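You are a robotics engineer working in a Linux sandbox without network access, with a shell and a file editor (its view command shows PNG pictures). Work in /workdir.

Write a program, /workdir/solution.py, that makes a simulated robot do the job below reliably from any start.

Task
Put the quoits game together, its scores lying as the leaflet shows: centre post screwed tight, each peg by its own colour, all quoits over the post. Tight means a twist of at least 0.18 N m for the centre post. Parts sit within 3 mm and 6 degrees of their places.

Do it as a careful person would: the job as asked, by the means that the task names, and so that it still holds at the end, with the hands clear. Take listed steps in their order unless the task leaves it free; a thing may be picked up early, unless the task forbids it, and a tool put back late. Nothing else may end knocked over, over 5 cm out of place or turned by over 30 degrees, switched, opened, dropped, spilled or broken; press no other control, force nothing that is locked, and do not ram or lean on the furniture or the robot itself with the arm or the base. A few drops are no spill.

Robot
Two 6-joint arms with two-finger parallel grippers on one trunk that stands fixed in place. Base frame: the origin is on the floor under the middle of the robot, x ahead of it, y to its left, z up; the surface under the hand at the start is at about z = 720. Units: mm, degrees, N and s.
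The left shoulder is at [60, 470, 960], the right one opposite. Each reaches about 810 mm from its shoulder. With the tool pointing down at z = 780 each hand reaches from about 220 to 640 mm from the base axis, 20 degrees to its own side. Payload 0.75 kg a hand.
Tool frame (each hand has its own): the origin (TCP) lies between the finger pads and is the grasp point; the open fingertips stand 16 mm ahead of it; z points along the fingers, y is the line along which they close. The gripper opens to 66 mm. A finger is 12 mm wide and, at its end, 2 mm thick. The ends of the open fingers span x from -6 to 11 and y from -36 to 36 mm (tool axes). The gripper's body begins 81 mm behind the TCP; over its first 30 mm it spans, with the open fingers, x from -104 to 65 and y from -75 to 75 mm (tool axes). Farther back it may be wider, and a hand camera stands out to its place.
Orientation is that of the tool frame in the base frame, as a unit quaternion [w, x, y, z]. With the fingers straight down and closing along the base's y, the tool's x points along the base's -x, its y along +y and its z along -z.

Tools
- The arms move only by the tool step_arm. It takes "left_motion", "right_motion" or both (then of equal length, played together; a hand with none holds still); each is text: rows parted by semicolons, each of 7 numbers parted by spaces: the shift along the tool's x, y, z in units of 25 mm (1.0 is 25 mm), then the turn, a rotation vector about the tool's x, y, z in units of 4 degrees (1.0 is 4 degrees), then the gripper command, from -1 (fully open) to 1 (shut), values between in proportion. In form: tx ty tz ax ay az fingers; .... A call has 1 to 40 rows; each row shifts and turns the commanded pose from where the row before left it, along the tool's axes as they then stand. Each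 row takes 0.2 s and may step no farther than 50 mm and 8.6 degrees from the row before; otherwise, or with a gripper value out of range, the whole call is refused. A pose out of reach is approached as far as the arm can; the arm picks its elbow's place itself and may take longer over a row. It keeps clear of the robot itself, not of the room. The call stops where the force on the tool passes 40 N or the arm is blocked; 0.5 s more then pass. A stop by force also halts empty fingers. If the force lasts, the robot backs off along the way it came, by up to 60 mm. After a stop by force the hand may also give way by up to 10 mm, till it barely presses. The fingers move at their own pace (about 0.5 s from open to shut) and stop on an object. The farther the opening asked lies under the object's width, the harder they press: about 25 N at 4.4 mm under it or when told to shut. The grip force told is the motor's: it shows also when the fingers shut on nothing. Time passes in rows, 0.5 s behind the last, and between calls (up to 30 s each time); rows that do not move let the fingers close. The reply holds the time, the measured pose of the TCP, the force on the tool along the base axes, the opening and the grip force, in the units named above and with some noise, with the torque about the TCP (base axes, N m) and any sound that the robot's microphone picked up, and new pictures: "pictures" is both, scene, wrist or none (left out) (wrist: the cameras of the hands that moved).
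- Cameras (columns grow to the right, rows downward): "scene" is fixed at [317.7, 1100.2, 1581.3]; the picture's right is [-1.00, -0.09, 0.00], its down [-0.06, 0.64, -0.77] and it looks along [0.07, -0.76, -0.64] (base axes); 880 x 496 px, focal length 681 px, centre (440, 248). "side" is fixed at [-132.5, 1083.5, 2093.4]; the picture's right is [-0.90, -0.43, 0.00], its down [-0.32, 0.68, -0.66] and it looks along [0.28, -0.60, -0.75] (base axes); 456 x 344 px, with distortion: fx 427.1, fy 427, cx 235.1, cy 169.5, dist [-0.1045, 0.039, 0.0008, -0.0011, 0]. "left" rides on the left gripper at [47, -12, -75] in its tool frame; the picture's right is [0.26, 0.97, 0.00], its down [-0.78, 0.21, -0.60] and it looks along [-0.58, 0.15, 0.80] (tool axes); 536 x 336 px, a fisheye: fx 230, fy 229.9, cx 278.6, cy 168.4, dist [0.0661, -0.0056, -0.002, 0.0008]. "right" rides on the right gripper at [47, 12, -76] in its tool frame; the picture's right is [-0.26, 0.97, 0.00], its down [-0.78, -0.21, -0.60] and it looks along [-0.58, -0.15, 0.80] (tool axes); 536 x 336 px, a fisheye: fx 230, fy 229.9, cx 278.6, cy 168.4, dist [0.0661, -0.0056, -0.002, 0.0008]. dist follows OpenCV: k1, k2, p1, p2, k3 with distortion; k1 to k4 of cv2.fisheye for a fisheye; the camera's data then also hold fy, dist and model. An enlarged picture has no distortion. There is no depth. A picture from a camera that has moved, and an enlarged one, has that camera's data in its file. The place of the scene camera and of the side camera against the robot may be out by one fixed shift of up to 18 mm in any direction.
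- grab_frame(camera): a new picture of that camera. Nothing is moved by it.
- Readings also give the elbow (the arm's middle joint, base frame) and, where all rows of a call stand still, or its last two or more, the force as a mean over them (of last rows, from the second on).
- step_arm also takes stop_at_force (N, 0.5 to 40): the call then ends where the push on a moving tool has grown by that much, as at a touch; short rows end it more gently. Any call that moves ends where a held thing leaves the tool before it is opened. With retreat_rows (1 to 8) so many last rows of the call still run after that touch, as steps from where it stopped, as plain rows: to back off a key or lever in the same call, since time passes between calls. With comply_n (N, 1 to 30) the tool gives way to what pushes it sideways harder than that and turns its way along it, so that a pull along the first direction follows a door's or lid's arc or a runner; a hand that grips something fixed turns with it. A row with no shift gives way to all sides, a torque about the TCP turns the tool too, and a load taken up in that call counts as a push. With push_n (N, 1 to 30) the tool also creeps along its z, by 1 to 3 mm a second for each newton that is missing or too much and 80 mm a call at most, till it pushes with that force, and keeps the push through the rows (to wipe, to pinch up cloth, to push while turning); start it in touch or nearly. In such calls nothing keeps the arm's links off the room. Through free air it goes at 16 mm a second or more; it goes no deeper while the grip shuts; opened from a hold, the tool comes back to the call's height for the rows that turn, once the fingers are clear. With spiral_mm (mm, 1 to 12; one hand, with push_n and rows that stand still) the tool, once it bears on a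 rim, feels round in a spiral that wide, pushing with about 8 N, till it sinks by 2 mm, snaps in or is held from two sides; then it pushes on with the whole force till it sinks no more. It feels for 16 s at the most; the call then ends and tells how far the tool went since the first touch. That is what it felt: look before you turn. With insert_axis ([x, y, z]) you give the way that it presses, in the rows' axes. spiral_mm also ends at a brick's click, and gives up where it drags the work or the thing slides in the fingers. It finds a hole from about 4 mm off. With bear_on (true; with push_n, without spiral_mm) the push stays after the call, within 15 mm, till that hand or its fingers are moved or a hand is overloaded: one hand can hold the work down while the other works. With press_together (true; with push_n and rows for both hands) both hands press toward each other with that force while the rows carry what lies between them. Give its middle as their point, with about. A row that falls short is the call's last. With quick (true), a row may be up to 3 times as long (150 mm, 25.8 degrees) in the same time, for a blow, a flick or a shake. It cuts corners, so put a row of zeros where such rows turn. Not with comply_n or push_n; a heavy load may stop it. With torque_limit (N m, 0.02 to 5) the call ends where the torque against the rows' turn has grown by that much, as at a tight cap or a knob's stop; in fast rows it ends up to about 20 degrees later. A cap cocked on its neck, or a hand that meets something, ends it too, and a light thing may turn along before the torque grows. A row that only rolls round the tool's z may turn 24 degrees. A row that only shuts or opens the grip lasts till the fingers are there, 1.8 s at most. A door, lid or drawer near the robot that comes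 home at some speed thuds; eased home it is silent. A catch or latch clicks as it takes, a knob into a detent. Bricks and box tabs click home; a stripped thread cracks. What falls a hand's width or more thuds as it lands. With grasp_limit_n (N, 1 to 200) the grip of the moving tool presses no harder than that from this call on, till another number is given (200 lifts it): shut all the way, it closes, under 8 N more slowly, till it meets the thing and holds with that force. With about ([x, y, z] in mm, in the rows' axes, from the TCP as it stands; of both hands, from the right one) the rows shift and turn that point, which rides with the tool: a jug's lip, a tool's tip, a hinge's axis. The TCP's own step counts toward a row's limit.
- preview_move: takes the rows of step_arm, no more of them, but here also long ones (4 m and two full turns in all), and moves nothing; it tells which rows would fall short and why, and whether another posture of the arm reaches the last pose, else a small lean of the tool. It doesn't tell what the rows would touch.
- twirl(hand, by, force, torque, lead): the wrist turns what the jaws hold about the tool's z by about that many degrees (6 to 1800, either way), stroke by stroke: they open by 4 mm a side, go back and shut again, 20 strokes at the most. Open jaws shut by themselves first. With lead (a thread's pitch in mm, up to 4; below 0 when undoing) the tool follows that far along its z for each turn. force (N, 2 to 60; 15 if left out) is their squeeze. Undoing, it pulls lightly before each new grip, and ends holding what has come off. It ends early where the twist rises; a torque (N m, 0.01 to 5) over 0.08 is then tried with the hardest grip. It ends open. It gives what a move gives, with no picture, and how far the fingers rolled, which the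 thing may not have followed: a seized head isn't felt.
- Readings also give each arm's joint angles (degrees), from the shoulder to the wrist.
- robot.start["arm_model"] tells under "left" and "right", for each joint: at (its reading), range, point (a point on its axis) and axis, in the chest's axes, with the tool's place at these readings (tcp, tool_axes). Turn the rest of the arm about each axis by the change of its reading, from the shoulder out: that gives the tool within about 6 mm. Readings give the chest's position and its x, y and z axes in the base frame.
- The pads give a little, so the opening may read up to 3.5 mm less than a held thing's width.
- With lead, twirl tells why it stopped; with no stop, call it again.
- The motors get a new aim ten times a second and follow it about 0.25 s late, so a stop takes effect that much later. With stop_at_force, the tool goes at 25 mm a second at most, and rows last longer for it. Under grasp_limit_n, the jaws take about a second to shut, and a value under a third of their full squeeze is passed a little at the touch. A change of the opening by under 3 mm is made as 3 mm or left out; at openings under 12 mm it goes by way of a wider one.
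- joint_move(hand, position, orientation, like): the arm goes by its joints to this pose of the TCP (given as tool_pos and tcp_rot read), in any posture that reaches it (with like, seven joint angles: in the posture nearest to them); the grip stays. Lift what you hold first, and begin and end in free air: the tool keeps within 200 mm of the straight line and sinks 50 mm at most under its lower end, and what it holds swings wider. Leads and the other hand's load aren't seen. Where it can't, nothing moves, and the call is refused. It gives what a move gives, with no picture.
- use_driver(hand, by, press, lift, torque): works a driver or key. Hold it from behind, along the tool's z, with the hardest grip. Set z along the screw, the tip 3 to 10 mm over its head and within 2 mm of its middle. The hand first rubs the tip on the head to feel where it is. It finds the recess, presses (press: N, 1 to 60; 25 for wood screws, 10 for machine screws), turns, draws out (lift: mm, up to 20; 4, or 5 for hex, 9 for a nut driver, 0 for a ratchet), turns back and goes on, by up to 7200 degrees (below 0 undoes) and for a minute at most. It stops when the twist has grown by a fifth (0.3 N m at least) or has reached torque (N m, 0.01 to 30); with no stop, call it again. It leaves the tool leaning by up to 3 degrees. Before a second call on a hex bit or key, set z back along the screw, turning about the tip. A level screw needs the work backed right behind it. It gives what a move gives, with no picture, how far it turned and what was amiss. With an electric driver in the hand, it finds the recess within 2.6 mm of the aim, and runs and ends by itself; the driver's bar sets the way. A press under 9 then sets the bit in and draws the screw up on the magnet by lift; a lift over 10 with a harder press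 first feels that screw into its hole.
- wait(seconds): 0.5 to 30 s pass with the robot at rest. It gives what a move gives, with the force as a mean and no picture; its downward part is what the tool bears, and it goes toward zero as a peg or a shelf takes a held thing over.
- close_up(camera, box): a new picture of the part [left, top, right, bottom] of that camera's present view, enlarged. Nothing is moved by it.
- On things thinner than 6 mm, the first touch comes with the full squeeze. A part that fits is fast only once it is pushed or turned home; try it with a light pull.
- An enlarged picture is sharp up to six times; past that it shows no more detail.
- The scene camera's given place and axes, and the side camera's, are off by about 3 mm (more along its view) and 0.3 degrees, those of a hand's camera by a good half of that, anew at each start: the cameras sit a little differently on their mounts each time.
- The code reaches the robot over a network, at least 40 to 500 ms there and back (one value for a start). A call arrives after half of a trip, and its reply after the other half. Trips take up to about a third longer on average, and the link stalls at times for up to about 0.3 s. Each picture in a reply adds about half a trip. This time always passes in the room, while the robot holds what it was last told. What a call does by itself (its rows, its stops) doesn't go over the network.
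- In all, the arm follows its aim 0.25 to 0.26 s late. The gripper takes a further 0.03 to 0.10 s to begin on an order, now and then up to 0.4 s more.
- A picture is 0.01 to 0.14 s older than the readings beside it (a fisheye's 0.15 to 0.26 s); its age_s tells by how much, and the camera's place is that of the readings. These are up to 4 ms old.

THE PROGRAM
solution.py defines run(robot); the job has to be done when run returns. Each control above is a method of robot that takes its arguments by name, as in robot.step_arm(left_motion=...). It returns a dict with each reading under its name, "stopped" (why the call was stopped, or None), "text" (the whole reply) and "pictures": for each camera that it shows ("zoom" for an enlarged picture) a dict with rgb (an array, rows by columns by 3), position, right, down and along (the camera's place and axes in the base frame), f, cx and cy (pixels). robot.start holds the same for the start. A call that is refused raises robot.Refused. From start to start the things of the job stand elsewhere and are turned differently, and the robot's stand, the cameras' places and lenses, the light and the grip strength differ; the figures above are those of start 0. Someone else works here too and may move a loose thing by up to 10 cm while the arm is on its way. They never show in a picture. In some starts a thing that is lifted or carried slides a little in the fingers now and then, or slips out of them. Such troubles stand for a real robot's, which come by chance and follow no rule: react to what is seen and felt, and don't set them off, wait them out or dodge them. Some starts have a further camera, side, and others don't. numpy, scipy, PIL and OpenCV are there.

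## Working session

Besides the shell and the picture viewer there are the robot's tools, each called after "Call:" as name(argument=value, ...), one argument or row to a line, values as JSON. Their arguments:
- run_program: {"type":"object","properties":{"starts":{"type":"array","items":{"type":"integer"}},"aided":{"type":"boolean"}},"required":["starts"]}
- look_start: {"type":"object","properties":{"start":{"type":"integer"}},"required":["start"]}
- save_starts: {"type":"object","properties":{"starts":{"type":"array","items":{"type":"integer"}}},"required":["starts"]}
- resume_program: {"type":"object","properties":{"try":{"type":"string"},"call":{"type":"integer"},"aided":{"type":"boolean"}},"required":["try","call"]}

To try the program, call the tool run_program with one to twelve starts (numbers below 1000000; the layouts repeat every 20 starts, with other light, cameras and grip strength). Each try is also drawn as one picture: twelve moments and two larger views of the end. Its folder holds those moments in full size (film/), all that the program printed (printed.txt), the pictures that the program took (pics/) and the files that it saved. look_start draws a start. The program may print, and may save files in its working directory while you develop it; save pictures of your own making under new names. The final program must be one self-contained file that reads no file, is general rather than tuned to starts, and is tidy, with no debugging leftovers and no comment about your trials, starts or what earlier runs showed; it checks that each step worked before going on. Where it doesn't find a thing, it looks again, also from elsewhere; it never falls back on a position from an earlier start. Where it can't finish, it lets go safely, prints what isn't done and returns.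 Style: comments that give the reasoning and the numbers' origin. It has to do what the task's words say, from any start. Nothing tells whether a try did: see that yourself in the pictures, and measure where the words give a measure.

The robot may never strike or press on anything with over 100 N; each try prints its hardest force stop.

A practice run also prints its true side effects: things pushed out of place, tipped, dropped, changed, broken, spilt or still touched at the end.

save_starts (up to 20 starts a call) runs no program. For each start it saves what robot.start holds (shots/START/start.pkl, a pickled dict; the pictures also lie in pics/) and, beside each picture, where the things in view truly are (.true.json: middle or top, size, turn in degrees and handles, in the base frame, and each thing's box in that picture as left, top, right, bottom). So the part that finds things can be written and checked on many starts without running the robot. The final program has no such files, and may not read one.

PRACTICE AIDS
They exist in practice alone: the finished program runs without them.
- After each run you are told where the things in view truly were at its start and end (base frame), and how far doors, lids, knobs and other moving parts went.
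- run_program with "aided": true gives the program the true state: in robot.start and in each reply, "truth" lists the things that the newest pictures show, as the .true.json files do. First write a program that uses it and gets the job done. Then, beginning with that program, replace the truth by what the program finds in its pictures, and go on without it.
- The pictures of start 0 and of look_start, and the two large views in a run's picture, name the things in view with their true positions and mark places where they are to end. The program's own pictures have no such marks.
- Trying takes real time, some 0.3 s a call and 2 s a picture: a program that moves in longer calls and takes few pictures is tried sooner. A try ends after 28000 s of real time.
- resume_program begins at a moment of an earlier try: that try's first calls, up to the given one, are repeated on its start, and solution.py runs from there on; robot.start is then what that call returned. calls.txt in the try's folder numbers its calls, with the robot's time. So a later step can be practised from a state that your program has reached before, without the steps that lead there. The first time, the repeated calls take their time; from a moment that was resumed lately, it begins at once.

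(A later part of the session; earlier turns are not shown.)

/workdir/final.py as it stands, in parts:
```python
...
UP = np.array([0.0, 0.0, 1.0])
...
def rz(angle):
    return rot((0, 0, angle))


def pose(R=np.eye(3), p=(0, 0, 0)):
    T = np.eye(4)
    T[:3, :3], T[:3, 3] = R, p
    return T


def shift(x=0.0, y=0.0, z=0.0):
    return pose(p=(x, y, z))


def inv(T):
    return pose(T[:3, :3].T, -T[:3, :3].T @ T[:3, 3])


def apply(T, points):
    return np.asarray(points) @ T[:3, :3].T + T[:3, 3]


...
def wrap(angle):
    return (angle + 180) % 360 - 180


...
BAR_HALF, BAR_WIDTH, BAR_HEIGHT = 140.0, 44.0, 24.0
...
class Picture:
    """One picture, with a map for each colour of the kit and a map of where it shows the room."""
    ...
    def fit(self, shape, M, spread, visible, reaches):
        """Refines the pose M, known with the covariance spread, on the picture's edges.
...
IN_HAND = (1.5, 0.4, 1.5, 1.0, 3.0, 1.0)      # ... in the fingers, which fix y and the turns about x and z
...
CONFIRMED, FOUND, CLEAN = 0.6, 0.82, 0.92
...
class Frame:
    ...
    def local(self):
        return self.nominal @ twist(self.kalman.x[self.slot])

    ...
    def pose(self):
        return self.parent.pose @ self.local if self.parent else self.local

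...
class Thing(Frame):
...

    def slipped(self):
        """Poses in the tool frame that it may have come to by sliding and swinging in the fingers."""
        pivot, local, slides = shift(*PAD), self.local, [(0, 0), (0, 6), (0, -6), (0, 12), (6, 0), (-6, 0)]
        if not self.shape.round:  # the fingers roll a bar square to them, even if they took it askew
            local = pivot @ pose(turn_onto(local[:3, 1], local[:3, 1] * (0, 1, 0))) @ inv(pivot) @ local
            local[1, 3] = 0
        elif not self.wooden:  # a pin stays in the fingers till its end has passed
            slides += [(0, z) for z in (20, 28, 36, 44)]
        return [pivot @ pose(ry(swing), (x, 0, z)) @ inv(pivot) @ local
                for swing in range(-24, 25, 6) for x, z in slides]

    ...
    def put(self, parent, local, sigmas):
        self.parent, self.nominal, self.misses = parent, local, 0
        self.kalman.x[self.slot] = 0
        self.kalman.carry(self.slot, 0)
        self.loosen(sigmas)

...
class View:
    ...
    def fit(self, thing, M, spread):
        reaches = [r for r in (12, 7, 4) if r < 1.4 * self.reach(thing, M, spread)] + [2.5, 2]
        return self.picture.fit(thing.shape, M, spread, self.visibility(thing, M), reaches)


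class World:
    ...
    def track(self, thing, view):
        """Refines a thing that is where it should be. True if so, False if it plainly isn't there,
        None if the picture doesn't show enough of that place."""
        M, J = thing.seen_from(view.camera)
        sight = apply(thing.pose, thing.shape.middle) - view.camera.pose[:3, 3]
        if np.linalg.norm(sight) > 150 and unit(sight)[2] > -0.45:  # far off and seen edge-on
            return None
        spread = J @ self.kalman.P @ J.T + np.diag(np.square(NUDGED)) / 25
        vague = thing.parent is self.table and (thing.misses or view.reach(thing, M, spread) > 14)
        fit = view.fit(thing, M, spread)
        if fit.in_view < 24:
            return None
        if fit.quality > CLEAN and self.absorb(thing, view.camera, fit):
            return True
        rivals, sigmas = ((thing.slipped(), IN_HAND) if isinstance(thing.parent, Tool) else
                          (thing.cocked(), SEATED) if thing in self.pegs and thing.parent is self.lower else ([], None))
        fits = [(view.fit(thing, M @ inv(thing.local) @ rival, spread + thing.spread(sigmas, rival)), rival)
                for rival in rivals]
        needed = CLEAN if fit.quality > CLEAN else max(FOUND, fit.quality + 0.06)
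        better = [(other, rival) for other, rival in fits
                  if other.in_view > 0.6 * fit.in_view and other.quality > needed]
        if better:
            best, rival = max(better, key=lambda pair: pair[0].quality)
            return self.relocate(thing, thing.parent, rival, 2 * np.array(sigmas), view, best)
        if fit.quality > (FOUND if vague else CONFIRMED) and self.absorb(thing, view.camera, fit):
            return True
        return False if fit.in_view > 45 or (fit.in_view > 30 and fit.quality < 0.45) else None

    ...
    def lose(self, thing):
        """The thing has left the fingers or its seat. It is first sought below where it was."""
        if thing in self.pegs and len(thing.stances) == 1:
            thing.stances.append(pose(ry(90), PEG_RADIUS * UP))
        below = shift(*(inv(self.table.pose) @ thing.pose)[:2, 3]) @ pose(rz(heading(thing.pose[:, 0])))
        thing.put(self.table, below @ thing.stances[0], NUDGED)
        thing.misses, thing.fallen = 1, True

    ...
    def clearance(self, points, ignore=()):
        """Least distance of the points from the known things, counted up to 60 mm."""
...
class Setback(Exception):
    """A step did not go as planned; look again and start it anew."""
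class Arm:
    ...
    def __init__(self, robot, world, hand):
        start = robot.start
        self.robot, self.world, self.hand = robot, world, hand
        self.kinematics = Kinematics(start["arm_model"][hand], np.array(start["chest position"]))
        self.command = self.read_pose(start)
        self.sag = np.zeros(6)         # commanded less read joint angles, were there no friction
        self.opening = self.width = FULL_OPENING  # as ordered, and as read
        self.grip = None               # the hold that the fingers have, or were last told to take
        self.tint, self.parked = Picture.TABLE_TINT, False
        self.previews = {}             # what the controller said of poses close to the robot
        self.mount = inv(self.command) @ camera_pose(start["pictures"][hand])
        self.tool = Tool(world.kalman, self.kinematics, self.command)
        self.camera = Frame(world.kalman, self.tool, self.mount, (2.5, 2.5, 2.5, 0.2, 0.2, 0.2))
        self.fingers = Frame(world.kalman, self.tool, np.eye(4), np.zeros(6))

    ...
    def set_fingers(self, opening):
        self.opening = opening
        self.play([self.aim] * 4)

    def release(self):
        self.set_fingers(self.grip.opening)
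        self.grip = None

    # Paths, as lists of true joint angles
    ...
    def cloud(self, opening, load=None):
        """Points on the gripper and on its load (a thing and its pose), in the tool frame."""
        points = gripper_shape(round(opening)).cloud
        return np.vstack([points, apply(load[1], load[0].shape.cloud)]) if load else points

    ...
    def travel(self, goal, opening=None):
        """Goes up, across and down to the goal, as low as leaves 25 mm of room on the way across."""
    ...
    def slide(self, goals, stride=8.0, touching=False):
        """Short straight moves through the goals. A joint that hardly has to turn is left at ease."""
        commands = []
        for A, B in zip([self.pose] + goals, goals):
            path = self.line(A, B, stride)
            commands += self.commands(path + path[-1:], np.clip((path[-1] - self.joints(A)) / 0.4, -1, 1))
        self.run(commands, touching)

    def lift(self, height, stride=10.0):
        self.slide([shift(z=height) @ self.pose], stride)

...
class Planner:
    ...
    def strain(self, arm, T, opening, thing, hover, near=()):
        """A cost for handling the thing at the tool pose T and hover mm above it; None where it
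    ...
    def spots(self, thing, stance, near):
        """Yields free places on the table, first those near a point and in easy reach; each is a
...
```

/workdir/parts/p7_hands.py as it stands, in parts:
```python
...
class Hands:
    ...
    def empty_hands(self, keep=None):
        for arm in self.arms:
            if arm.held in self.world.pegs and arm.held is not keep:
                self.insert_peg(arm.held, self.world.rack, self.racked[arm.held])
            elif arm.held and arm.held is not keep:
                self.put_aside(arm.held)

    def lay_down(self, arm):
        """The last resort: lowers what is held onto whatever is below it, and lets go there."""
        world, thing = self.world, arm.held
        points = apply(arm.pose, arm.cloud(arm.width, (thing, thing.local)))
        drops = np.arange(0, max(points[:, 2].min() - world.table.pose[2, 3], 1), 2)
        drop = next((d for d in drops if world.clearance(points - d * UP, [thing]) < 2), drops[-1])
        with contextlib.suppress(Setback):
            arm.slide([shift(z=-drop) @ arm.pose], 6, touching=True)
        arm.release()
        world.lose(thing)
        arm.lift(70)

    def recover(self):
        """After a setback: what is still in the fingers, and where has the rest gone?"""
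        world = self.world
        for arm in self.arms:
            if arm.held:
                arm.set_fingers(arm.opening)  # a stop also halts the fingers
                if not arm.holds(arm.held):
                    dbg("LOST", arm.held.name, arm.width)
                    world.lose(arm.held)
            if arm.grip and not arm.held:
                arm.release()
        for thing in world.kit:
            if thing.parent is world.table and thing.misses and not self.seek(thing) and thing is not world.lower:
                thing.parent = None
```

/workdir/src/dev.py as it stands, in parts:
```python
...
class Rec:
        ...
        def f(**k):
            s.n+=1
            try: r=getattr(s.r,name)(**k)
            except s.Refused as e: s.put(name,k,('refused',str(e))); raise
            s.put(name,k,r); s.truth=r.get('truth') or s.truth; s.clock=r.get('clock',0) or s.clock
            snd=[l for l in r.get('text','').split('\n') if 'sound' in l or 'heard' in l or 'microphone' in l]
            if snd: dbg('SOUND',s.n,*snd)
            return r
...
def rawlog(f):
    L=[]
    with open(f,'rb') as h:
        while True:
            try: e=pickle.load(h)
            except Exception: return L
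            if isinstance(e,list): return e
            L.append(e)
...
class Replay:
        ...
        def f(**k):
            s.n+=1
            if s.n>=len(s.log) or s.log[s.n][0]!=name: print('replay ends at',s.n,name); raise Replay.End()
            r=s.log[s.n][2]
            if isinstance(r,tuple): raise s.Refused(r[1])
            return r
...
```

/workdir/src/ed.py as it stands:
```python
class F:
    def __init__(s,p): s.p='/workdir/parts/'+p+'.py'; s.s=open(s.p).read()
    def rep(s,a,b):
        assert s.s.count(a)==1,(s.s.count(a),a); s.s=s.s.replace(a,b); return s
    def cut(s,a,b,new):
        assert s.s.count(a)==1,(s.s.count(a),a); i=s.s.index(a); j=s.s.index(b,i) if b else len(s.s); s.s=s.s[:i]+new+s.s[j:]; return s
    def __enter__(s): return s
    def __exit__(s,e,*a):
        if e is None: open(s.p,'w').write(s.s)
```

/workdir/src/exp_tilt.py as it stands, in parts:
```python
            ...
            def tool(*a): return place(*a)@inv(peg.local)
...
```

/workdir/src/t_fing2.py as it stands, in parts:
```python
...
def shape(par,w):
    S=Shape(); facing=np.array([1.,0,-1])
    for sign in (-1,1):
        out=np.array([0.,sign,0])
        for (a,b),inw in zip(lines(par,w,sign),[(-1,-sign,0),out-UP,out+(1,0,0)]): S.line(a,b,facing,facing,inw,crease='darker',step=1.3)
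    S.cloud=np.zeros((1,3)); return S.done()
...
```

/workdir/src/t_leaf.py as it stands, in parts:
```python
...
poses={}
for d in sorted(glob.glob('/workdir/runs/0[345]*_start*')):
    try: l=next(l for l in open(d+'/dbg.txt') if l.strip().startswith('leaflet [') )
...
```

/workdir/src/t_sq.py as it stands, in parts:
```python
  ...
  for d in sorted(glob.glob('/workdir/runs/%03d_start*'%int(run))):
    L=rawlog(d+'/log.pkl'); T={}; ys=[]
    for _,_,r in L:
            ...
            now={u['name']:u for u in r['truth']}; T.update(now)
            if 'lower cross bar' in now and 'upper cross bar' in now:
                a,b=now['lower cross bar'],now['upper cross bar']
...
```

View /workdir/v/m1.png

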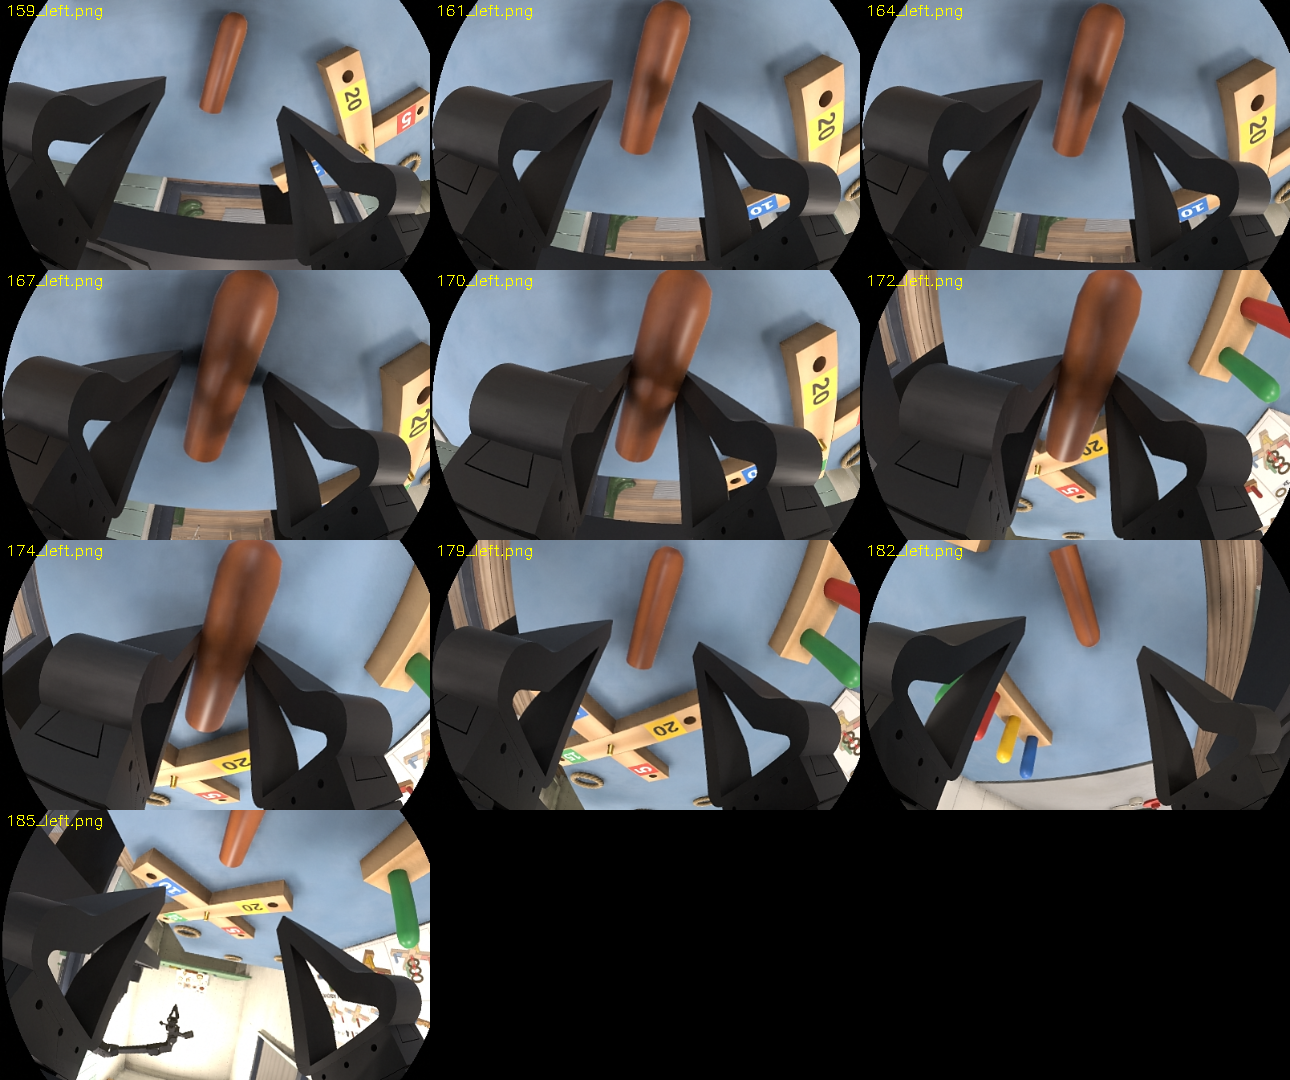

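View /workdir/v/m2.png

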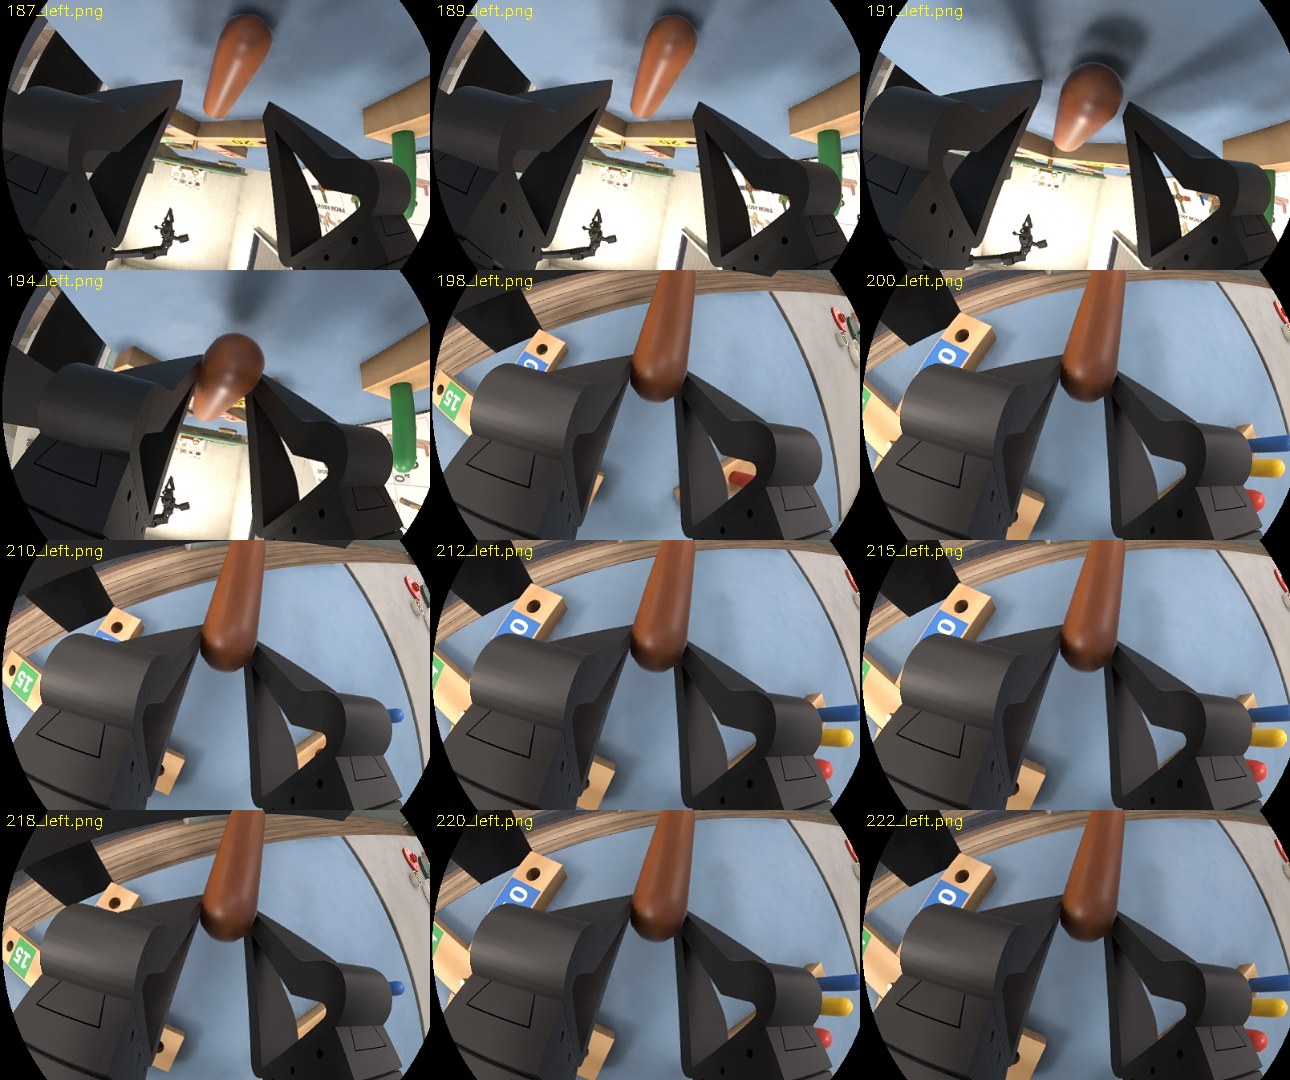

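```bash
cd /workdir; ls runs/054_start136/pics/*.png | sed 's/.*\///' | tr '\n' ' '; sed -n 1,203p parts/p3_vision.py
```

```text
000_left.png 000_right.png 000_scene.png 000_side.png 002_right.png 005_right.png 007_right.png 010_right.png 014_left.png 016_left.png 019_left.png 021_left.png 026_left.png 028_left.png 032_left.png 035_left.png 037_left.png 040_left.png 049_left.png 052_left.png 054_left.png 057_left.png 059_left.png 062_left.png 065_left.png 068_left.png 070_left.png 074_left.png 079_left.png 083_left.png 085_left.png 088_left.png 091_left.png 094_left.png 097_left.png 100_left.png 102_left.png 108_left.png 113_left.png 118_left.png 121_left.png 123_left.png 125_left.png 129_left.png 132_left.png 134_left.png 139_left.png 141_left.png 143_left.png 147_left.png 150_left.png 159_left.png 161_left.png 164_left.png 167_left.png 170_left.png 172_left.png 174_left.png 179_left.png 182_left.png 185_left.png 187_left.png 189_left.png 191_left.png 194_left.png 198_left.png 200_left.png 210_left.png 212_left.png 215_left.png 218_left.png 220_left.png 222_left.png 226_left.png 228_left.png 231_left.png 234_left.png 237_left.png 239_left.png 242_left.png 244_left.png 246_left.png 250_left.png 252_left.png 254_left.png 257_left.png 260_left.png 263_left.png 265_left.png 267_left.png # ---------------------------------------------------------------------------------------------
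# Reading a hand camera's picture.
# ---------------------------------------------------------------------------------------------

def ramp(value, zero, one):
    return np.clip((value - zero) / (one - zero), 0, 1)


def sample(image, pixels):
    """Bilinear look-up at any array of pixels; zero outside the picture."""
    flat = pixels.reshape(-1, 2).astype(np.float32)
    rows = len(flat) // 4096 + 1  # cv2.remap takes at most 32767 a side
    grid = np.resize(flat, (rows, min(len(flat) + 1, 4096), 2))
    values = cv2.remap(image, grid, None, cv2.INTER_LINEAR, borderMode=cv2.BORDER_CONSTANT)
    return values.reshape(-1, *image.shape[2:])[:len(flat)].reshape(pixels.shape[:-1] + image.shape[2:])


def blocked(eye, points, planes, margin):
    """Which sight lines from eye to the points pass through a convex solid grown by margin."""
    start = planes[:, :3] @ eye + planes[:, 3] - margin
    rate = (points - eye) @ planes[:, :3].T
    crossing = -start / np.where(abs(rate) < 1e-9, 1e-9, rate)
    enter = np.where(rate < 0, crossing, 0).max(1)
    leave = np.where(rate >= 0, crossing, 1).min(1)
    return np.maximum(enter, 0) < np.minimum(leave, 1)


def camera_pose(data):
    u, _, v = np.linalg.svd(np.column_stack([data["right"], data["down"], data["along"]]))
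    return pose(u @ v, data["position"])


# A shape's pose in the camera's frame, the picture's normal equations (H, g) for a twist of that
# pose, the number of edge samples in view, and the share of them that fit.
Fit = collections.namedtuple("Fit", "pose H g in_view quality")


class Picture:
    """One picture, with a map for each colour of the kit and a map of where it shows the room."""

    TABLE_TINT = np.array([-0.14, 0.08])  # log(R/G), log(B/G) of the table under neutral light

    def __init__(self, data):
        self.focal = np.array([data["f"], data.get("fy", data["f"])])
        self.centre = np.array([data["cx"], data["cy"]]) - 0.5
        self.fisheye = data["dist"] if data.get("model") == "fisheye" else None
        self.image = cv2.GaussianBlur(data["rgb"].astype(np.float32), (0, 0), 0.8)
        self.clear = np.ones(self.image.shape[:2], np.float32)

    def project(self, points):
        z = points[..., 2]
        if self.fisheye is None:
            gain = 1 / np.maximum(z, 1e-3)
        else:
            r = np.hypot(points[..., 0], points[..., 1]) + 1e-9
            angle = np.arctan2(r, z)
            a2, k = np.minimum(angle ** 2, 2.0), self.fisheye
            gain = angle * (1 + a2 * (k[0] + a2 * (k[1] + a2 * (k[2] + a2 * k[3])))) / r
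        return points[..., :2] * gain[..., None] * self.focal + self.centre

    def rays(self, pixels):
        flat = (pixels - self.centre) / self.focal
        if self.fisheye is None:
            return unit(np.concatenate([flat, np.ones_like(flat[..., :1])], -1))
        angles = np.linspace(0, 1.4, 200)
        radii = (self.project(np.column_stack([np.sin(angles), 0 * angles, np.cos(angles)]))[:, 0]
                 - self.centre[0]) / self.focal[0]
        angle = np.interp(np.linalg.norm(flat, axis=-1, keepdims=True), radii, angles)
        return np.concatenate([unit(flat) * np.sin(angle), np.cos(angle)], -1)

    def mask(self, tool, fingers):
        """Marks the fingers (tool: their frame in the camera's) and the lens's black rim."""
        height, width = self.clear.shape
        grid = np.stack(np.meshgrid(np.arange(1.5, width, 4), np.arange(1.5, height, 4)), -1)
        rays = self.rays(grid).reshape(-1, 3)
        hidden = rays[:, 2] < np.cos(np.radians(62))
        for planes in fingers:
            hidden |= blocked(inv(tool)[:3, 3], apply(inv(tool), rays * 200), planes, 0.8)
        small = (~hidden).reshape(grid.shape[:2]).astype(np.float32)
        self.clear = cv2.erode(cv2.resize(small, (width, height)), np.ones((3, 3)), borderValue=0)

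    def classify(self, tint):
        """Makes the colour maps and returns the table's tint, from which they all are counted:
        that takes out the camera's colour cast. The limits lie midway between the kit's colours."""
        logs = np.log(cv2.GaussianBlur(self.image, (0, 0), 0.7) + 6)
        chroma = logs[..., [0, 2]] - logs[..., [1]]
        light = self.image.max(2)
        some = chroma[::4, ::4][(self.clear[::4, ::4] > 0.9) & (light[::4, ::4] > 60)]
        for _ in range(5):
            near = some[np.linalg.norm(some - tint, axis=1) < 0.11]
            if len(near) > 300:
                tint = np.clip(np.median(near, axis=0), self.TABLE_TINT - 0.14, self.TABLE_TINT + 0.14)
        a, b = np.moveaxis(chroma - tint, 2, 0)
        glare, white = ramp(light, 215, 250), ramp(self.image.min(2), 215, 238)
        warm = ramp(a - b + 0.24 * glare, 0.44, 0.60) * (1 - white)  # colours pale as they clip
        maps = {
            "table": ramp(np.hypot(a, b), 0.19, 0.11) * ramp(light, 35, 55) * (1 - white),
            "paper": np.maximum(ramp(a - b, 0.12, 0.22) * ramp(a - b, 0.62, 0.5) * ramp(light, 85, 115), white),
            "wood": warm * ramp(a + 0.1 * glare, 0.05, 0.15) * ramp(a, 0.75, 0.6) * ramp(b, -0.95, -0.75),
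            "post": warm * ramp(a, 0.40, 0.50) * ramp(a, 1.0, 0.85) * ramp(b, -0.9, -0.75),
            "red": ramp(a, 0.60, 0.76),
            "blue": ramp(b - a, 0.22, 0.36),
            "green": ramp(a, -0.1, -0.22) * ramp(b, -0.2, -0.35),
            "yellow": ramp(b + 0.6 * a, -0.42, -0.54) * ramp(a, -0.1, 0.05),
        }
        self.maps = [maps[kind].astype(np.float32) for kind in KINDS[:-2]]
        self.grey = self.image.mean(2) + 4
        return tint

    def contrast(self, kind, inside, outside):
        """How well pairs of pixels show an edge of that kind between them, from 0 to 1."""
        if kind < len(self.maps):
            return sample(self.maps[kind], inside) * (1 - sample(self.maps[kind], outside))
        ratio = (sample(self.grey, inside) + 1) / (sample(self.grey, outside) + 1)
        return ramp(ratio, 1.04, 1.16) if KINDS[kind] == "lighter" else ramp(ratio, 0.85, 0.65)

    def agreement(self, shape, M, moves, gap):
        """How well the shape at M (in the camera's frame), shifted by each of the moves, lies on
        its colours, tested gap mm to both sides of its edges. Each colour counts alike, so that
        the labels tell the bars' ends apart. Hidden edges count as a quarter."""
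        points, _, across, _, kinds = shape.edges(inv(M)[:3, 3])
        total, groups = np.zeros(len(moves)), [k for k in set(kinds) if k < len(self.maps)]
        for kind in groups:
            chosen = np.flatnonzero(kinds == kind)
            chosen = chosen[::len(chosen) // 40 + 1]
            inside, outside = (self.project(apply(M, points[chosen] + d * across[chosen]) + moves[:, None])
                               for d in (gap, -gap))
            known = sample(self.clear, inside) * sample(self.clear, outside)
            total += (known * self.contrast(kind, inside, outside) + (1 - known) * 0.25).mean(1)
        return total / max(len(groups), 1)

    def trace(self, shape, M, reach, visible):
        """Seeks each edge of the shape at M up to reach pixels to its sides. Returns the kinds of
        the samples in view and, for those found: point, pixel, normal in the picture and kind."""
        points, along, across, twins, kinds = shape.edges(inv(M)[:3, 3])
        pixels = self.project(apply(M, points))
        tangent = unit(self.project(apply(M, points + 0.3 * along)) - pixels)
        normal = tangent[:, ::-1] * (1, -1)
        normal *= np.sign(((self.project(apply(M, points + 0.3 * across)) - pixels) * normal).sum(1))[:, None]
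        apart = abs(((self.project(apply(M, points + twins)) - pixels) * normal).sum(1))
        keep = np.flatnonzero(((apart == 0) | (apart > 3.5)) & visible(points, pixels))
        keep = keep[np.unique(pixels[keep] // 2, axis=0, return_index=True)[1]]  # closer ones tell nothing new
        if not len(keep):
            return kinds[keep], points[keep], pixels[keep], normal[keep], kinds[keep]
        points, pixels, tangent, normal, kinds = (v[keep] for v in (points, pixels, tangent, normal, kinds))
        steps = np.arange(-reach - 1, reach + 1.01, 0.5)
        across_edge = pixels[:, None] + steps[:, None] * normal[:, None]
        profile = sum(sample(self.image, across_edge + d * tangent[:, None]) for d in (-1, 0, 1)) / 3
        slope = np.linalg.norm(profile[:, 2:] - profile[:, :-2], axis=2)
        before, here, after = slope[:, :-2], slope[:, 1:-1], slope[:, 2:]
        peaks = (here >= before) & (here > after) & (here > 5)
        merit = here * peaks * np.exp(-0.5 * (steps[2:-2] / (reach + 1)) ** 2)
        for kind in set(kinds):  # 2.5 px from an edge even a soft lens shows the true colour
            rows = kinds == kind
            at, side = across_edge[rows, 2:-2], 2.5 * normal[rows, None]
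            # Gloss can wash out a paint's colour, so there any edge will do for want of a better.
            least = 0.2 if KINDS[kind] in COLOURS + ("post",) else 0.0
            merit[rows] *= np.maximum(ramp(self.contrast(kind, at + side, at - side), 0.2, 0.6), least)
        best = np.arange(len(merit)), merit.argmax(1)
        bend = np.minimum(before[best] - 2 * here[best] + after[best], -1e-6)
        offset = steps[2:-2][best[1]] + 0.25 * (before[best] - after[best]) / bend
        found = merit[best] > 0
        return kinds, points[found], (pixels + offset[:, None] * normal)[found], normal[found], kinds[found]

    def fit(self, shape, M, spread, visible, reaches):
        """Refines the pose M, known with the covariance spread, on the picture's edges.

        Each kind of edge may be displaced as a whole (blur and glare do that). A sample is taken
        to be good to 0.5 px, several times its noise, as neighbours share their errors."""
        guess, bias, n = M, np.zeros(len(KINDS)), len(KINDS)
        prior = np.zeros((6 + n, 6 + n))
        prior[:6, :6], prior[6:, 6:] = np.linalg.inv(spread), np.eye(n) / 0.35 ** 2
        nudges = [twist(0.01 * e) for e in np.eye(6)]
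        for reach in reaches:
            in_view, points, pixels, normal, kinds = self.trace(shape, M, reach, visible)
            if len(points) < 12:
                return Fit(M, None, None, len(in_view), 0.0)
            rough = shape.roughness * self.focal[0] / np.linalg.norm(apply(M, points), axis=1)
            for limit in reach / np.array([2.0, 3.0, 4.0]):
                base, *moved = [((self.project(apply(T, points)) - pixels) * normal).sum(1)
                                for T in [M] + [M @ nudge for nudge in nudges]]
                J = np.column_stack([(m - base) / 0.01 for m in moved] + [np.eye(n)[kinds]])
                miss = base + bias[kinds]
                weight = 1 / (1 + miss ** 2 / (limit ** 2 + rough ** 2)) ** 2 / (0.5 ** 2 + rough ** 2)
                H, g = J.T @ (J * weight[:, None]), J.T @ (weight * miss)
                step = -np.linalg.solve(H + prior, g + prior @ np.concatenate([untwist(inv(guess) @ M), bias]))
                M, bias = M @ twist(step[:6]), bias + step[6:]
        g = g + H @ step
        mix = H[:6, 6:] @ np.linalg.inv(H[6:, 6:] + prior[6:, 6:])
        # Labels and holes get an equal say: a bar shifted along itself still fits its long edges.
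        # Creases show only in some light and get none.
        due, met = np.bincount(in_view, minlength=n), np.bincount(kinds[abs(miss) < 0.9 + rough], minlength=n)
        say = np.minimum(due, 24) * (np.arange(n) != KINDS.index("lighter"))
        return Fit(M, H[:6, :6] - mix @ H[6:, :6], g[:6] - mix @ (g[6:] + prior[6:, 6:] @ bias),
                   len(in_view), say @ (met / np.maximum(due, 1)) / max(say.sum(), 1))

    def blobs(self, kind, least=12):
        """Rays to the middles of the patches of one colour, the largest first."""
        patches = ((self.maps[KINDS.index(kind)] * self.clear) > 0.5).astype(np.uint8)
        patches = cv2.morphologyEx(patches, cv2.MORPH_OPEN, np.ones((3, 3)))
        _, _, stats, middles = cv2.connectedComponentsWithStats(patches)
        order = [i for i in np.argsort(-stats[:, cv2.CC_STAT_AREA]) if i and stats[i, cv2.CC_STAT_AREA] >= least]
        return self.rays(middles[order])
```

```bash
cd /workdir; cp -r parts parts_bak6; cat src/t_plan.py; cat src/sol_dev.py; cat src/sol_res.py; cat src/core.py
```

```text
# dry run of the whole job on surveyed layouts, with a perfect robot and no pictures
import sys; sys.path.insert(0,'/workdir/src')
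from t_sv import *
import traceback
class Fake:
    class Refused(Exception): pass
    def __init__(s,J): s.J=J; s.T={a.hand:a.kinematics.forward(a.tool.q) for a in J.arms}; s.n=0; s.rows=0; s.strokes=0; s.truth=None
    def preview_move(s,**k): s.pv=getattr(s,'pv',0)+1; return {}
    def step_arm(s,**k):
        s.n+=1; r={'stopped':None}
        for a in s.J.arms:
            h=a.hand
            if h+'_motion' in k:
                for row in k[h+'_motion'].split(';'):
                    v=np.array(row.split(),float); s.rows+=1
                    if np.linalg.norm(v[:3])>2 or (np.linalg.norm(v[3:6])>2.15 and (abs(v[:5]).max()>1e-4 or abs(v[5])>6)): raise s.Refused(row)
                    s.T[h]=s.T[h]@twist(v[:6]*np.repeat([25,4],3))
            T=s.T[h]; r.update({h+'_tool_pos':T[:3,3],h+'_tcp_rot':np.roll(Rotation.from_matrix(T[:3,:3]).as_quat(),1),h+'_width':np.mean(a.held.shape.span) if a.held else a.opening,h+'_grip_force':0,h+'_contact_force':0,h+'_ft_torque':[0,0,.3*(s.J.turned>1440)]})
        return r
def setup(i):
    core.dbg=dev.dbg=lambda *a:0
    Arm.look=dev.look; J,T,views=replay(i); W=J.world; W.fit_leaflet(views); W.fit_rack(); J.planner.map_table(views)
    for t in W.kit: t.misses=0
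    J.racked={p:inv(W.rack.pose)@p.pose for p in W.pegs}
    rob=Fake(J); Arm.look=lambda s,d=None: setattr(rob,'n',rob.n+1); Arm.holds=lambda s,t:True; Arm.FRICTION=np.zeros(6); Arm.press=lambda s,f,p,g=None: g is not None and s.slide([g]); Arm.error=dev._err
    for a in J.arms: a.robot=rob; a.command=rob.T[a.hand]
    J.robot=rob; J.inspect=lambda:0
    return J,rob
if __name__=='__main__':
  for i in sys.argv[1:]:
    J,rob=setup(i); out=[]
    def d(*a):
        if a[0]=='TAKE': out.append('%s/%s%.0f'%(a[1][:3] if a[1][0]!='q' else 'q',a[2][0],a[3]))
        elif a[0]=='SET DOWN': out.append('>%d,%d'%tuple(a[2][:2]))
        elif a[0]=='site': out.append('site(%d %d,%d %d far%d)'%(a[1],*a[2][:2],a[3],np.linalg.norm((apply(J.planner.site,[(118,0,0),(-118,0,0),(0,118,0),(0,-118,0)])-J.arms[0].kinematics.shoulder)[:,:2],axis=1).max()-J.arms[0].kinematics.stretch))
        elif a[0]=='INWARD': out.append('IN')
        elif a[0]=='SETBACK' and out[-1:]!=['!!'+str(a[1])]: out.append('!!'+str(a[1]))
    core.dbg=d; core.print=lambda *a:0; t0=time.time()
    try: J.assemble(); J.finish()
    except Exception: traceback.print_exc()
    print(i,'%.0fs pv%d'%(time.time()-t0,getattr(rob,'pv',0)),' '.join(out),'UNDONE' if not all(J.done(t) for t in J.world.kit[1:]) else 'ok',flush=True)
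import os; os.environ["OMP_NUM_THREADS"]=os.environ["OPENBLAS_NUM_THREADS"]="1"
import sys; sys.path.insert(0,"/workdir/src")
from dev import *
cv2.setNumThreads(1)
def run(robot):
    rob=Rec(robot); core.run(rob); dbg('END',rob.n,rob.clock)
import os; os.environ["OMP_NUM_THREADS"]=os.environ["OPENBLAS_NUM_THREADS"]="1"
import sys; sys.path.insert(0,"/workdir/src")
from dev import *
cv2.setNumThreads(1)
def run(robot):
    rob=Rec(robot); J=load_ck('/workdir/runs/CK',rob)
    BODY
    dbg('END',rob.n,rob.clock)
import glob
for _f in sorted(glob.glob('/workdir/parts/p*.py')): exec(compile(open(_f).read(),_f,'exec'))
np.set_printoptions(precision=2,suppress=True,linewidth=200)
PAL=dict(table=(170,130,90),paper=(255,255,255),wood=(90,170,230),post=(20,60,130),red=(0,0,255),blue=(255,0,0),green=(0,170,0),yellow=(0,255,255))
def classimg(p):
    o=np.zeros(p.image.shape,'f4')
    for k,m in zip(KINDS,p.maps): o=o*(1-m[...,None])+m[...,None]*np.array(PAL[k])
    return (o*(0.25+0.75*p.clear[...,None])).astype('u1')
def readT(r,h): return pose(Rotation.from_quat(np.roll(r[h+'_tcp_rot'],-1)).as_matrix(),r[h+'_tool_pos'])
```

```bash
cd /workdir; cat runs/0[345]*/printed.txt | grep -v "^The \|^Not done" | sed -E 's/(red|blue|green|yellow) peg/X peg/g; s/quoit [0-9]/quoit/g; s/row [0-9]+/row N/; s/(left|right) (arm|hand)/\2/g' | cut -c1-110 | sort | uniq -c | sort -rn | head -40; ls -d runs/0[345]* | wc -l
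```

```text
     17 quoit: the quoit is not where it was
     11 upper bar: the lower bar is not where it was
     10 upper bar: the arm stopped: stopped in row N (hand): the held thing left the tool; the commanded pose is now t
     10 X peg: the lower bar is not where it was
      9 upper bar: the upper bar is not where it was
      7 None [([391.0, 364.0, 13.0], 35.0, 90)]
      6 quoit: the lower bar is not where it was
      5 upper bar: the upper bar has shifted in the fingers
      5 X peg: test drop
      4 upper bar: the bars don't go together
      4     arm.settle(lambda: shift(z=height) @ goal(), PAD, tolerance)
      3 centre post: the lower bar is not where it was
      3 centre post: the centre post is not where it was
      3 centre post: the arm stopped: stopped in row N (hand): the held thing left the tool; the commanded pose is now
      3 X peg: the X peg is not where it was
      3 X peg: no arm can move the X peg
      2 upper bar: the target has got out of reach
      2 quoit: the quoit has shifted in the fingers
      2 core.Setback: the lower bar is not where it was
      2 centre post: the fingers missed the centre post
      2 Traceback (most recent call last):
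      2   File "solution.py", line 13, in grip
      2   File "<frozen runpy>", line 88, in _run_code
      2   File "<frozen runpy>", line 203, in _run_module_as_main
      2   File "/workdir/parts/p8_job.py", line 109, in grip_post
      2   File "/workdir/parts/p8_job.py", line 105, in goal
      2   File "/workdir/parts/p7_hands.py", line 123, in reach_for
      2   File "/workdir/parts/p7_hands.py", line 120, in line_up
      2   File "/workdir/parts/p7_hands.py", line 120, in <lambda>
      2   File "/workdir/parts/p7_hands.py", line 101, in now
      2   File "/workdir/parts/p5_arm.py", line 230, in settle
      2     ~~~~~~~~~~~~~~^^^^^^^^^^^^^^^^^^^^^^^^^^^^^
      2     ~~~~~~~~~~~~^^^^^^^^^^^^^^^^^^^^^^^^^^^^^^^^^
      2     ~~~~~~~~~~^^^^^^^^^^^^^^^^^^^^^^^^^^^^^^^^^^^^^^^^^^^^^^^^^^
      2     self.reach_for(arm, goal, grip.opening, 45)
      2     self.line_up(arm, goal, opening, height, 1.3)
      2     raise Setback("the %s is not where it was" % frame.name)
      2     q = arm.joints(pose(looking_down(0), top()[:3, 3]))
115
```

```bash
cd /workdir; python3 - <<'E'
import sys; sys.path.insert(0,'src')
from ed import F
with F('p6_plan') as f:
    f.rep("""        rated = []
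        for T in [lower.pose] + [world.table.pose @ pose(rz(yaw), (x, y, 0)) for x, y, yaw in grid]:
""","""        rated, at_rest = [], lower.parent is world.table and bool(abs(lower.local[2] - (0, 0, 1, 0)) @ (BAR_HALF, BAR_HALF, 0, 1) < 5)
        for T in [lower.pose] * at_rest + [world.table.pose @ pose(rz(yaw), (x, y, 0)) for x, y, yaw in grid]:
""")
E
cat > /tmp/jump.py <<'E'
import sys,glob; sys.path.insert(0,'/workdir/src')
from dev import *
for d in sorted(glob.glob('/workdir/runs/0[345]*_start*')):
    try: L=rawlog(d+'/log.pkl')
    except Exception: continue
    if len(L)<300: continue
    last=None; out=[]; joined=False
    for n,(name,k,r) in enumerate(L):
        if not isinstance(r,dict) or not r.get('truth'): continue
        T={u['name']:u for u in r['truth']}
        lo,up=T.get('lower cross bar'),T.get('upper cross bar')
        if lo and up and np.linalg.norm(np.subtract(lo['centre'],up['centre']))<9: joined=True
        if lo and joined:
            if last and (np.linalg.norm(np.subtract(lo['centre'],last['centre']))>6 or abs(wrap(lo['yaw']-last['yaw']))>4): out.append((n,last['centre'][:2],last['yaw'],lo['centre'][:2],lo['yaw']))
            last=lo
    if out: print(d[-14:],out)
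E
timeout 550 python3 /tmp/jump.py
```

```text
ns/037_start45 [(140, [404.0, 166.0], 2.0, [407.0, 172.0], 1.0)]
ns/040_start50 [(219, [350.0, 97.0], 135.0, [341.0, 92.0], 146.0)]
```

```bash
cd /workdir; python3 - <<'E'
import sys; sys.path.insert(0,'src')
from ed import F
with F('p6_plan') as f:
    f.rep("""        rated, at_rest = [], lower.parent is world.table and bool(abs(lower.local[2] - (0, 0, 1, 0)) @ (BAR_HALF, BAR_HALF, 0, 1) < 5)
        for T in [lower.pose] * at_rest + [world.table.pose @ pose(rz(yaw), (x, y, 0)) for x, y, yaw in grid]:
""","""        # It may stay where it is only if it lies flat on the table: not in a hand, nor on anything.
        lifted = (apply(lower.local, lower.shape.cloud) - lower.shape.cloud)[:, 2].max()
        as_it_is, rated = [lower.pose] if lower.parent is world.table and lifted < 5 else [], []
        for T in as_it_is + [world.table.pose @ pose(rz(yaw), (x, y, 0)) for x, y, yaw in grid]:
""")
with F('p4_world') as f:
    f.rep('''    def slipped(self):
        """Poses in the tool frame that it may have come to by sliding and swinging in the fingers."""
''','''    def slipped(self, most):
        """Poses in the tool frame that it may have come to by sliding in the fingers, and by swinging
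        that many degrees at most."""
''')
    f.rep("for swing in range(-24, 25, 6) for x, z in slides]","for swing in range(-most, most + 1, 6) for x, z in slides]")
    f.rep("""        rivals, sigmas = ((thing.slipped(), IN_HAND) if isinstance""","""        swing = 24 if fit.quality > CONFIRMED else 102  # held off its balance, it can swing till it hangs
        rivals, sigmas = ((thing.slipped(swing), IN_HAND) if isinstance""")
with F('p5_arm') as f:
    f.rep("""        self.tint, self.parked = Picture.TABLE_TINT, False
""","""        self.setbacks = 0              # how many there have been during that hold
        self.tint, self.parked = Picture.TABLE_TINT, False
""")
    f.rep("""        self.set_fingers(self.grip.opening)
        self.grip = None
""","""        self.set_fingers(self.grip.opening)
        self.grip, self.setbacks = None, 0
""")
with F('p7_hands') as f:
    f.cut('''    def lay_down(self, arm):''','''    def recover(self):''','''    def lay_down(self, arm):
        """Lowers a thing that has swung so that it is of no use, or can't be made out. The hand comes
        down on a free spot just as it stood when it took the thing, and the table turns that back."""
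        thing, grip = arm.held, arm.grip
        stance = min(thing.stances, key=lambda stance: (stance @ grip.tool)[2, 2])
        hang = np.linalg.norm(thing.shape.cloud - grip.tool[:3, 3], axis=1).max()
        for spot in itertools.chain.from_iterable(self.planner.spots(thing, stance, self.world.amid(thing))):
            if self.planner.strain(arm, spot @ grip.tool, grip.opening, thing, hang) is not None:
                dbg("LAY DOWN", thing.name, spot[:3, 3])
                arm.travel(shift(z=hang) @ spot @ grip.tool)
                arm.slide([spot @ grip.tool], 4, touching=True)
                return thing.put(arm.tool, inv(grip.tool), IN_HAND)
        raise Setback("there is no room for the %s" % thing.name)

    def get_rid(self, arm):
        """Frees a hand as gently as can be; at worst the thing is lowered onto whatever is below it."""
        world, thing = self.world, arm.held
        with contextlib.suppress(Setback):
            return self.empty_hands()
        with contextlib.suppress(Setback):
            self.lay_down(arm)
        points = apply(arm.pose, arm.cloud(arm.width, (thing, thing.local)))
        drops = np.arange(0, max(points[:, 2].min() - world.table.pose[2, 3], 1), 2)
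        drop = next((d for d in drops if world.clearance(points - d * UP, [thing]) < 2), drops[-1])
        with contextlib.suppress(Setback):
            arm.slide([shift(z=-drop) @ arm.pose], 6, touching=True)
        arm.release()
        world.lose(thing)
        arm.lift(70)

''')
E
cat src/ed.py; grep -n "def recover" -B3 -A18 parts/p7_hands.py
```

```text
class F:
    def __init__(s,p): s.p='/workdir/parts/'+p+'.py'; s.s=open(s.p).read()
    def rep(s,a,b):
        assert s.s.count(a)==1,(s.s.count(a),a); s.s=s.s.replace(a,b); return s
    def cut(s,a,b,new):
        assert s.s.count(a)==1,(s.s.count(a),a); i=s.s.index(a); j=s.s.index(b,i) if b else len(s.s); s.s=s.s[:i]+new+s.s[j:]; return s
    def __enter__(s): return s
    def __exit__(s,e,*a):
        if e is None: open(s.p,'w').write(s.s)
331-        world.lose(thing)
332-        arm.lift(70)
333-
334:    def recover(self):
335-        """After a setback: what is still in the fingers, and where has the rest gone?"""
336-        world = self.world
337-        for arm in self.arms:
338-            if arm.held:
339-                arm.set_fingers(arm.opening)  # a stop also halts the fingers
340-                if not arm.holds(arm.held):
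341-                    dbg("LOST", arm.held.name, arm.width)
342-                    world.lose(arm.held)
343-            if arm.grip and not arm.held:
344-                arm.release()
345-        for thing in world.kit:
346-            if thing.parent is world.table and thing.misses and not self.seek(thing) and thing is not world.lower:
347-                thing.parent = None
```

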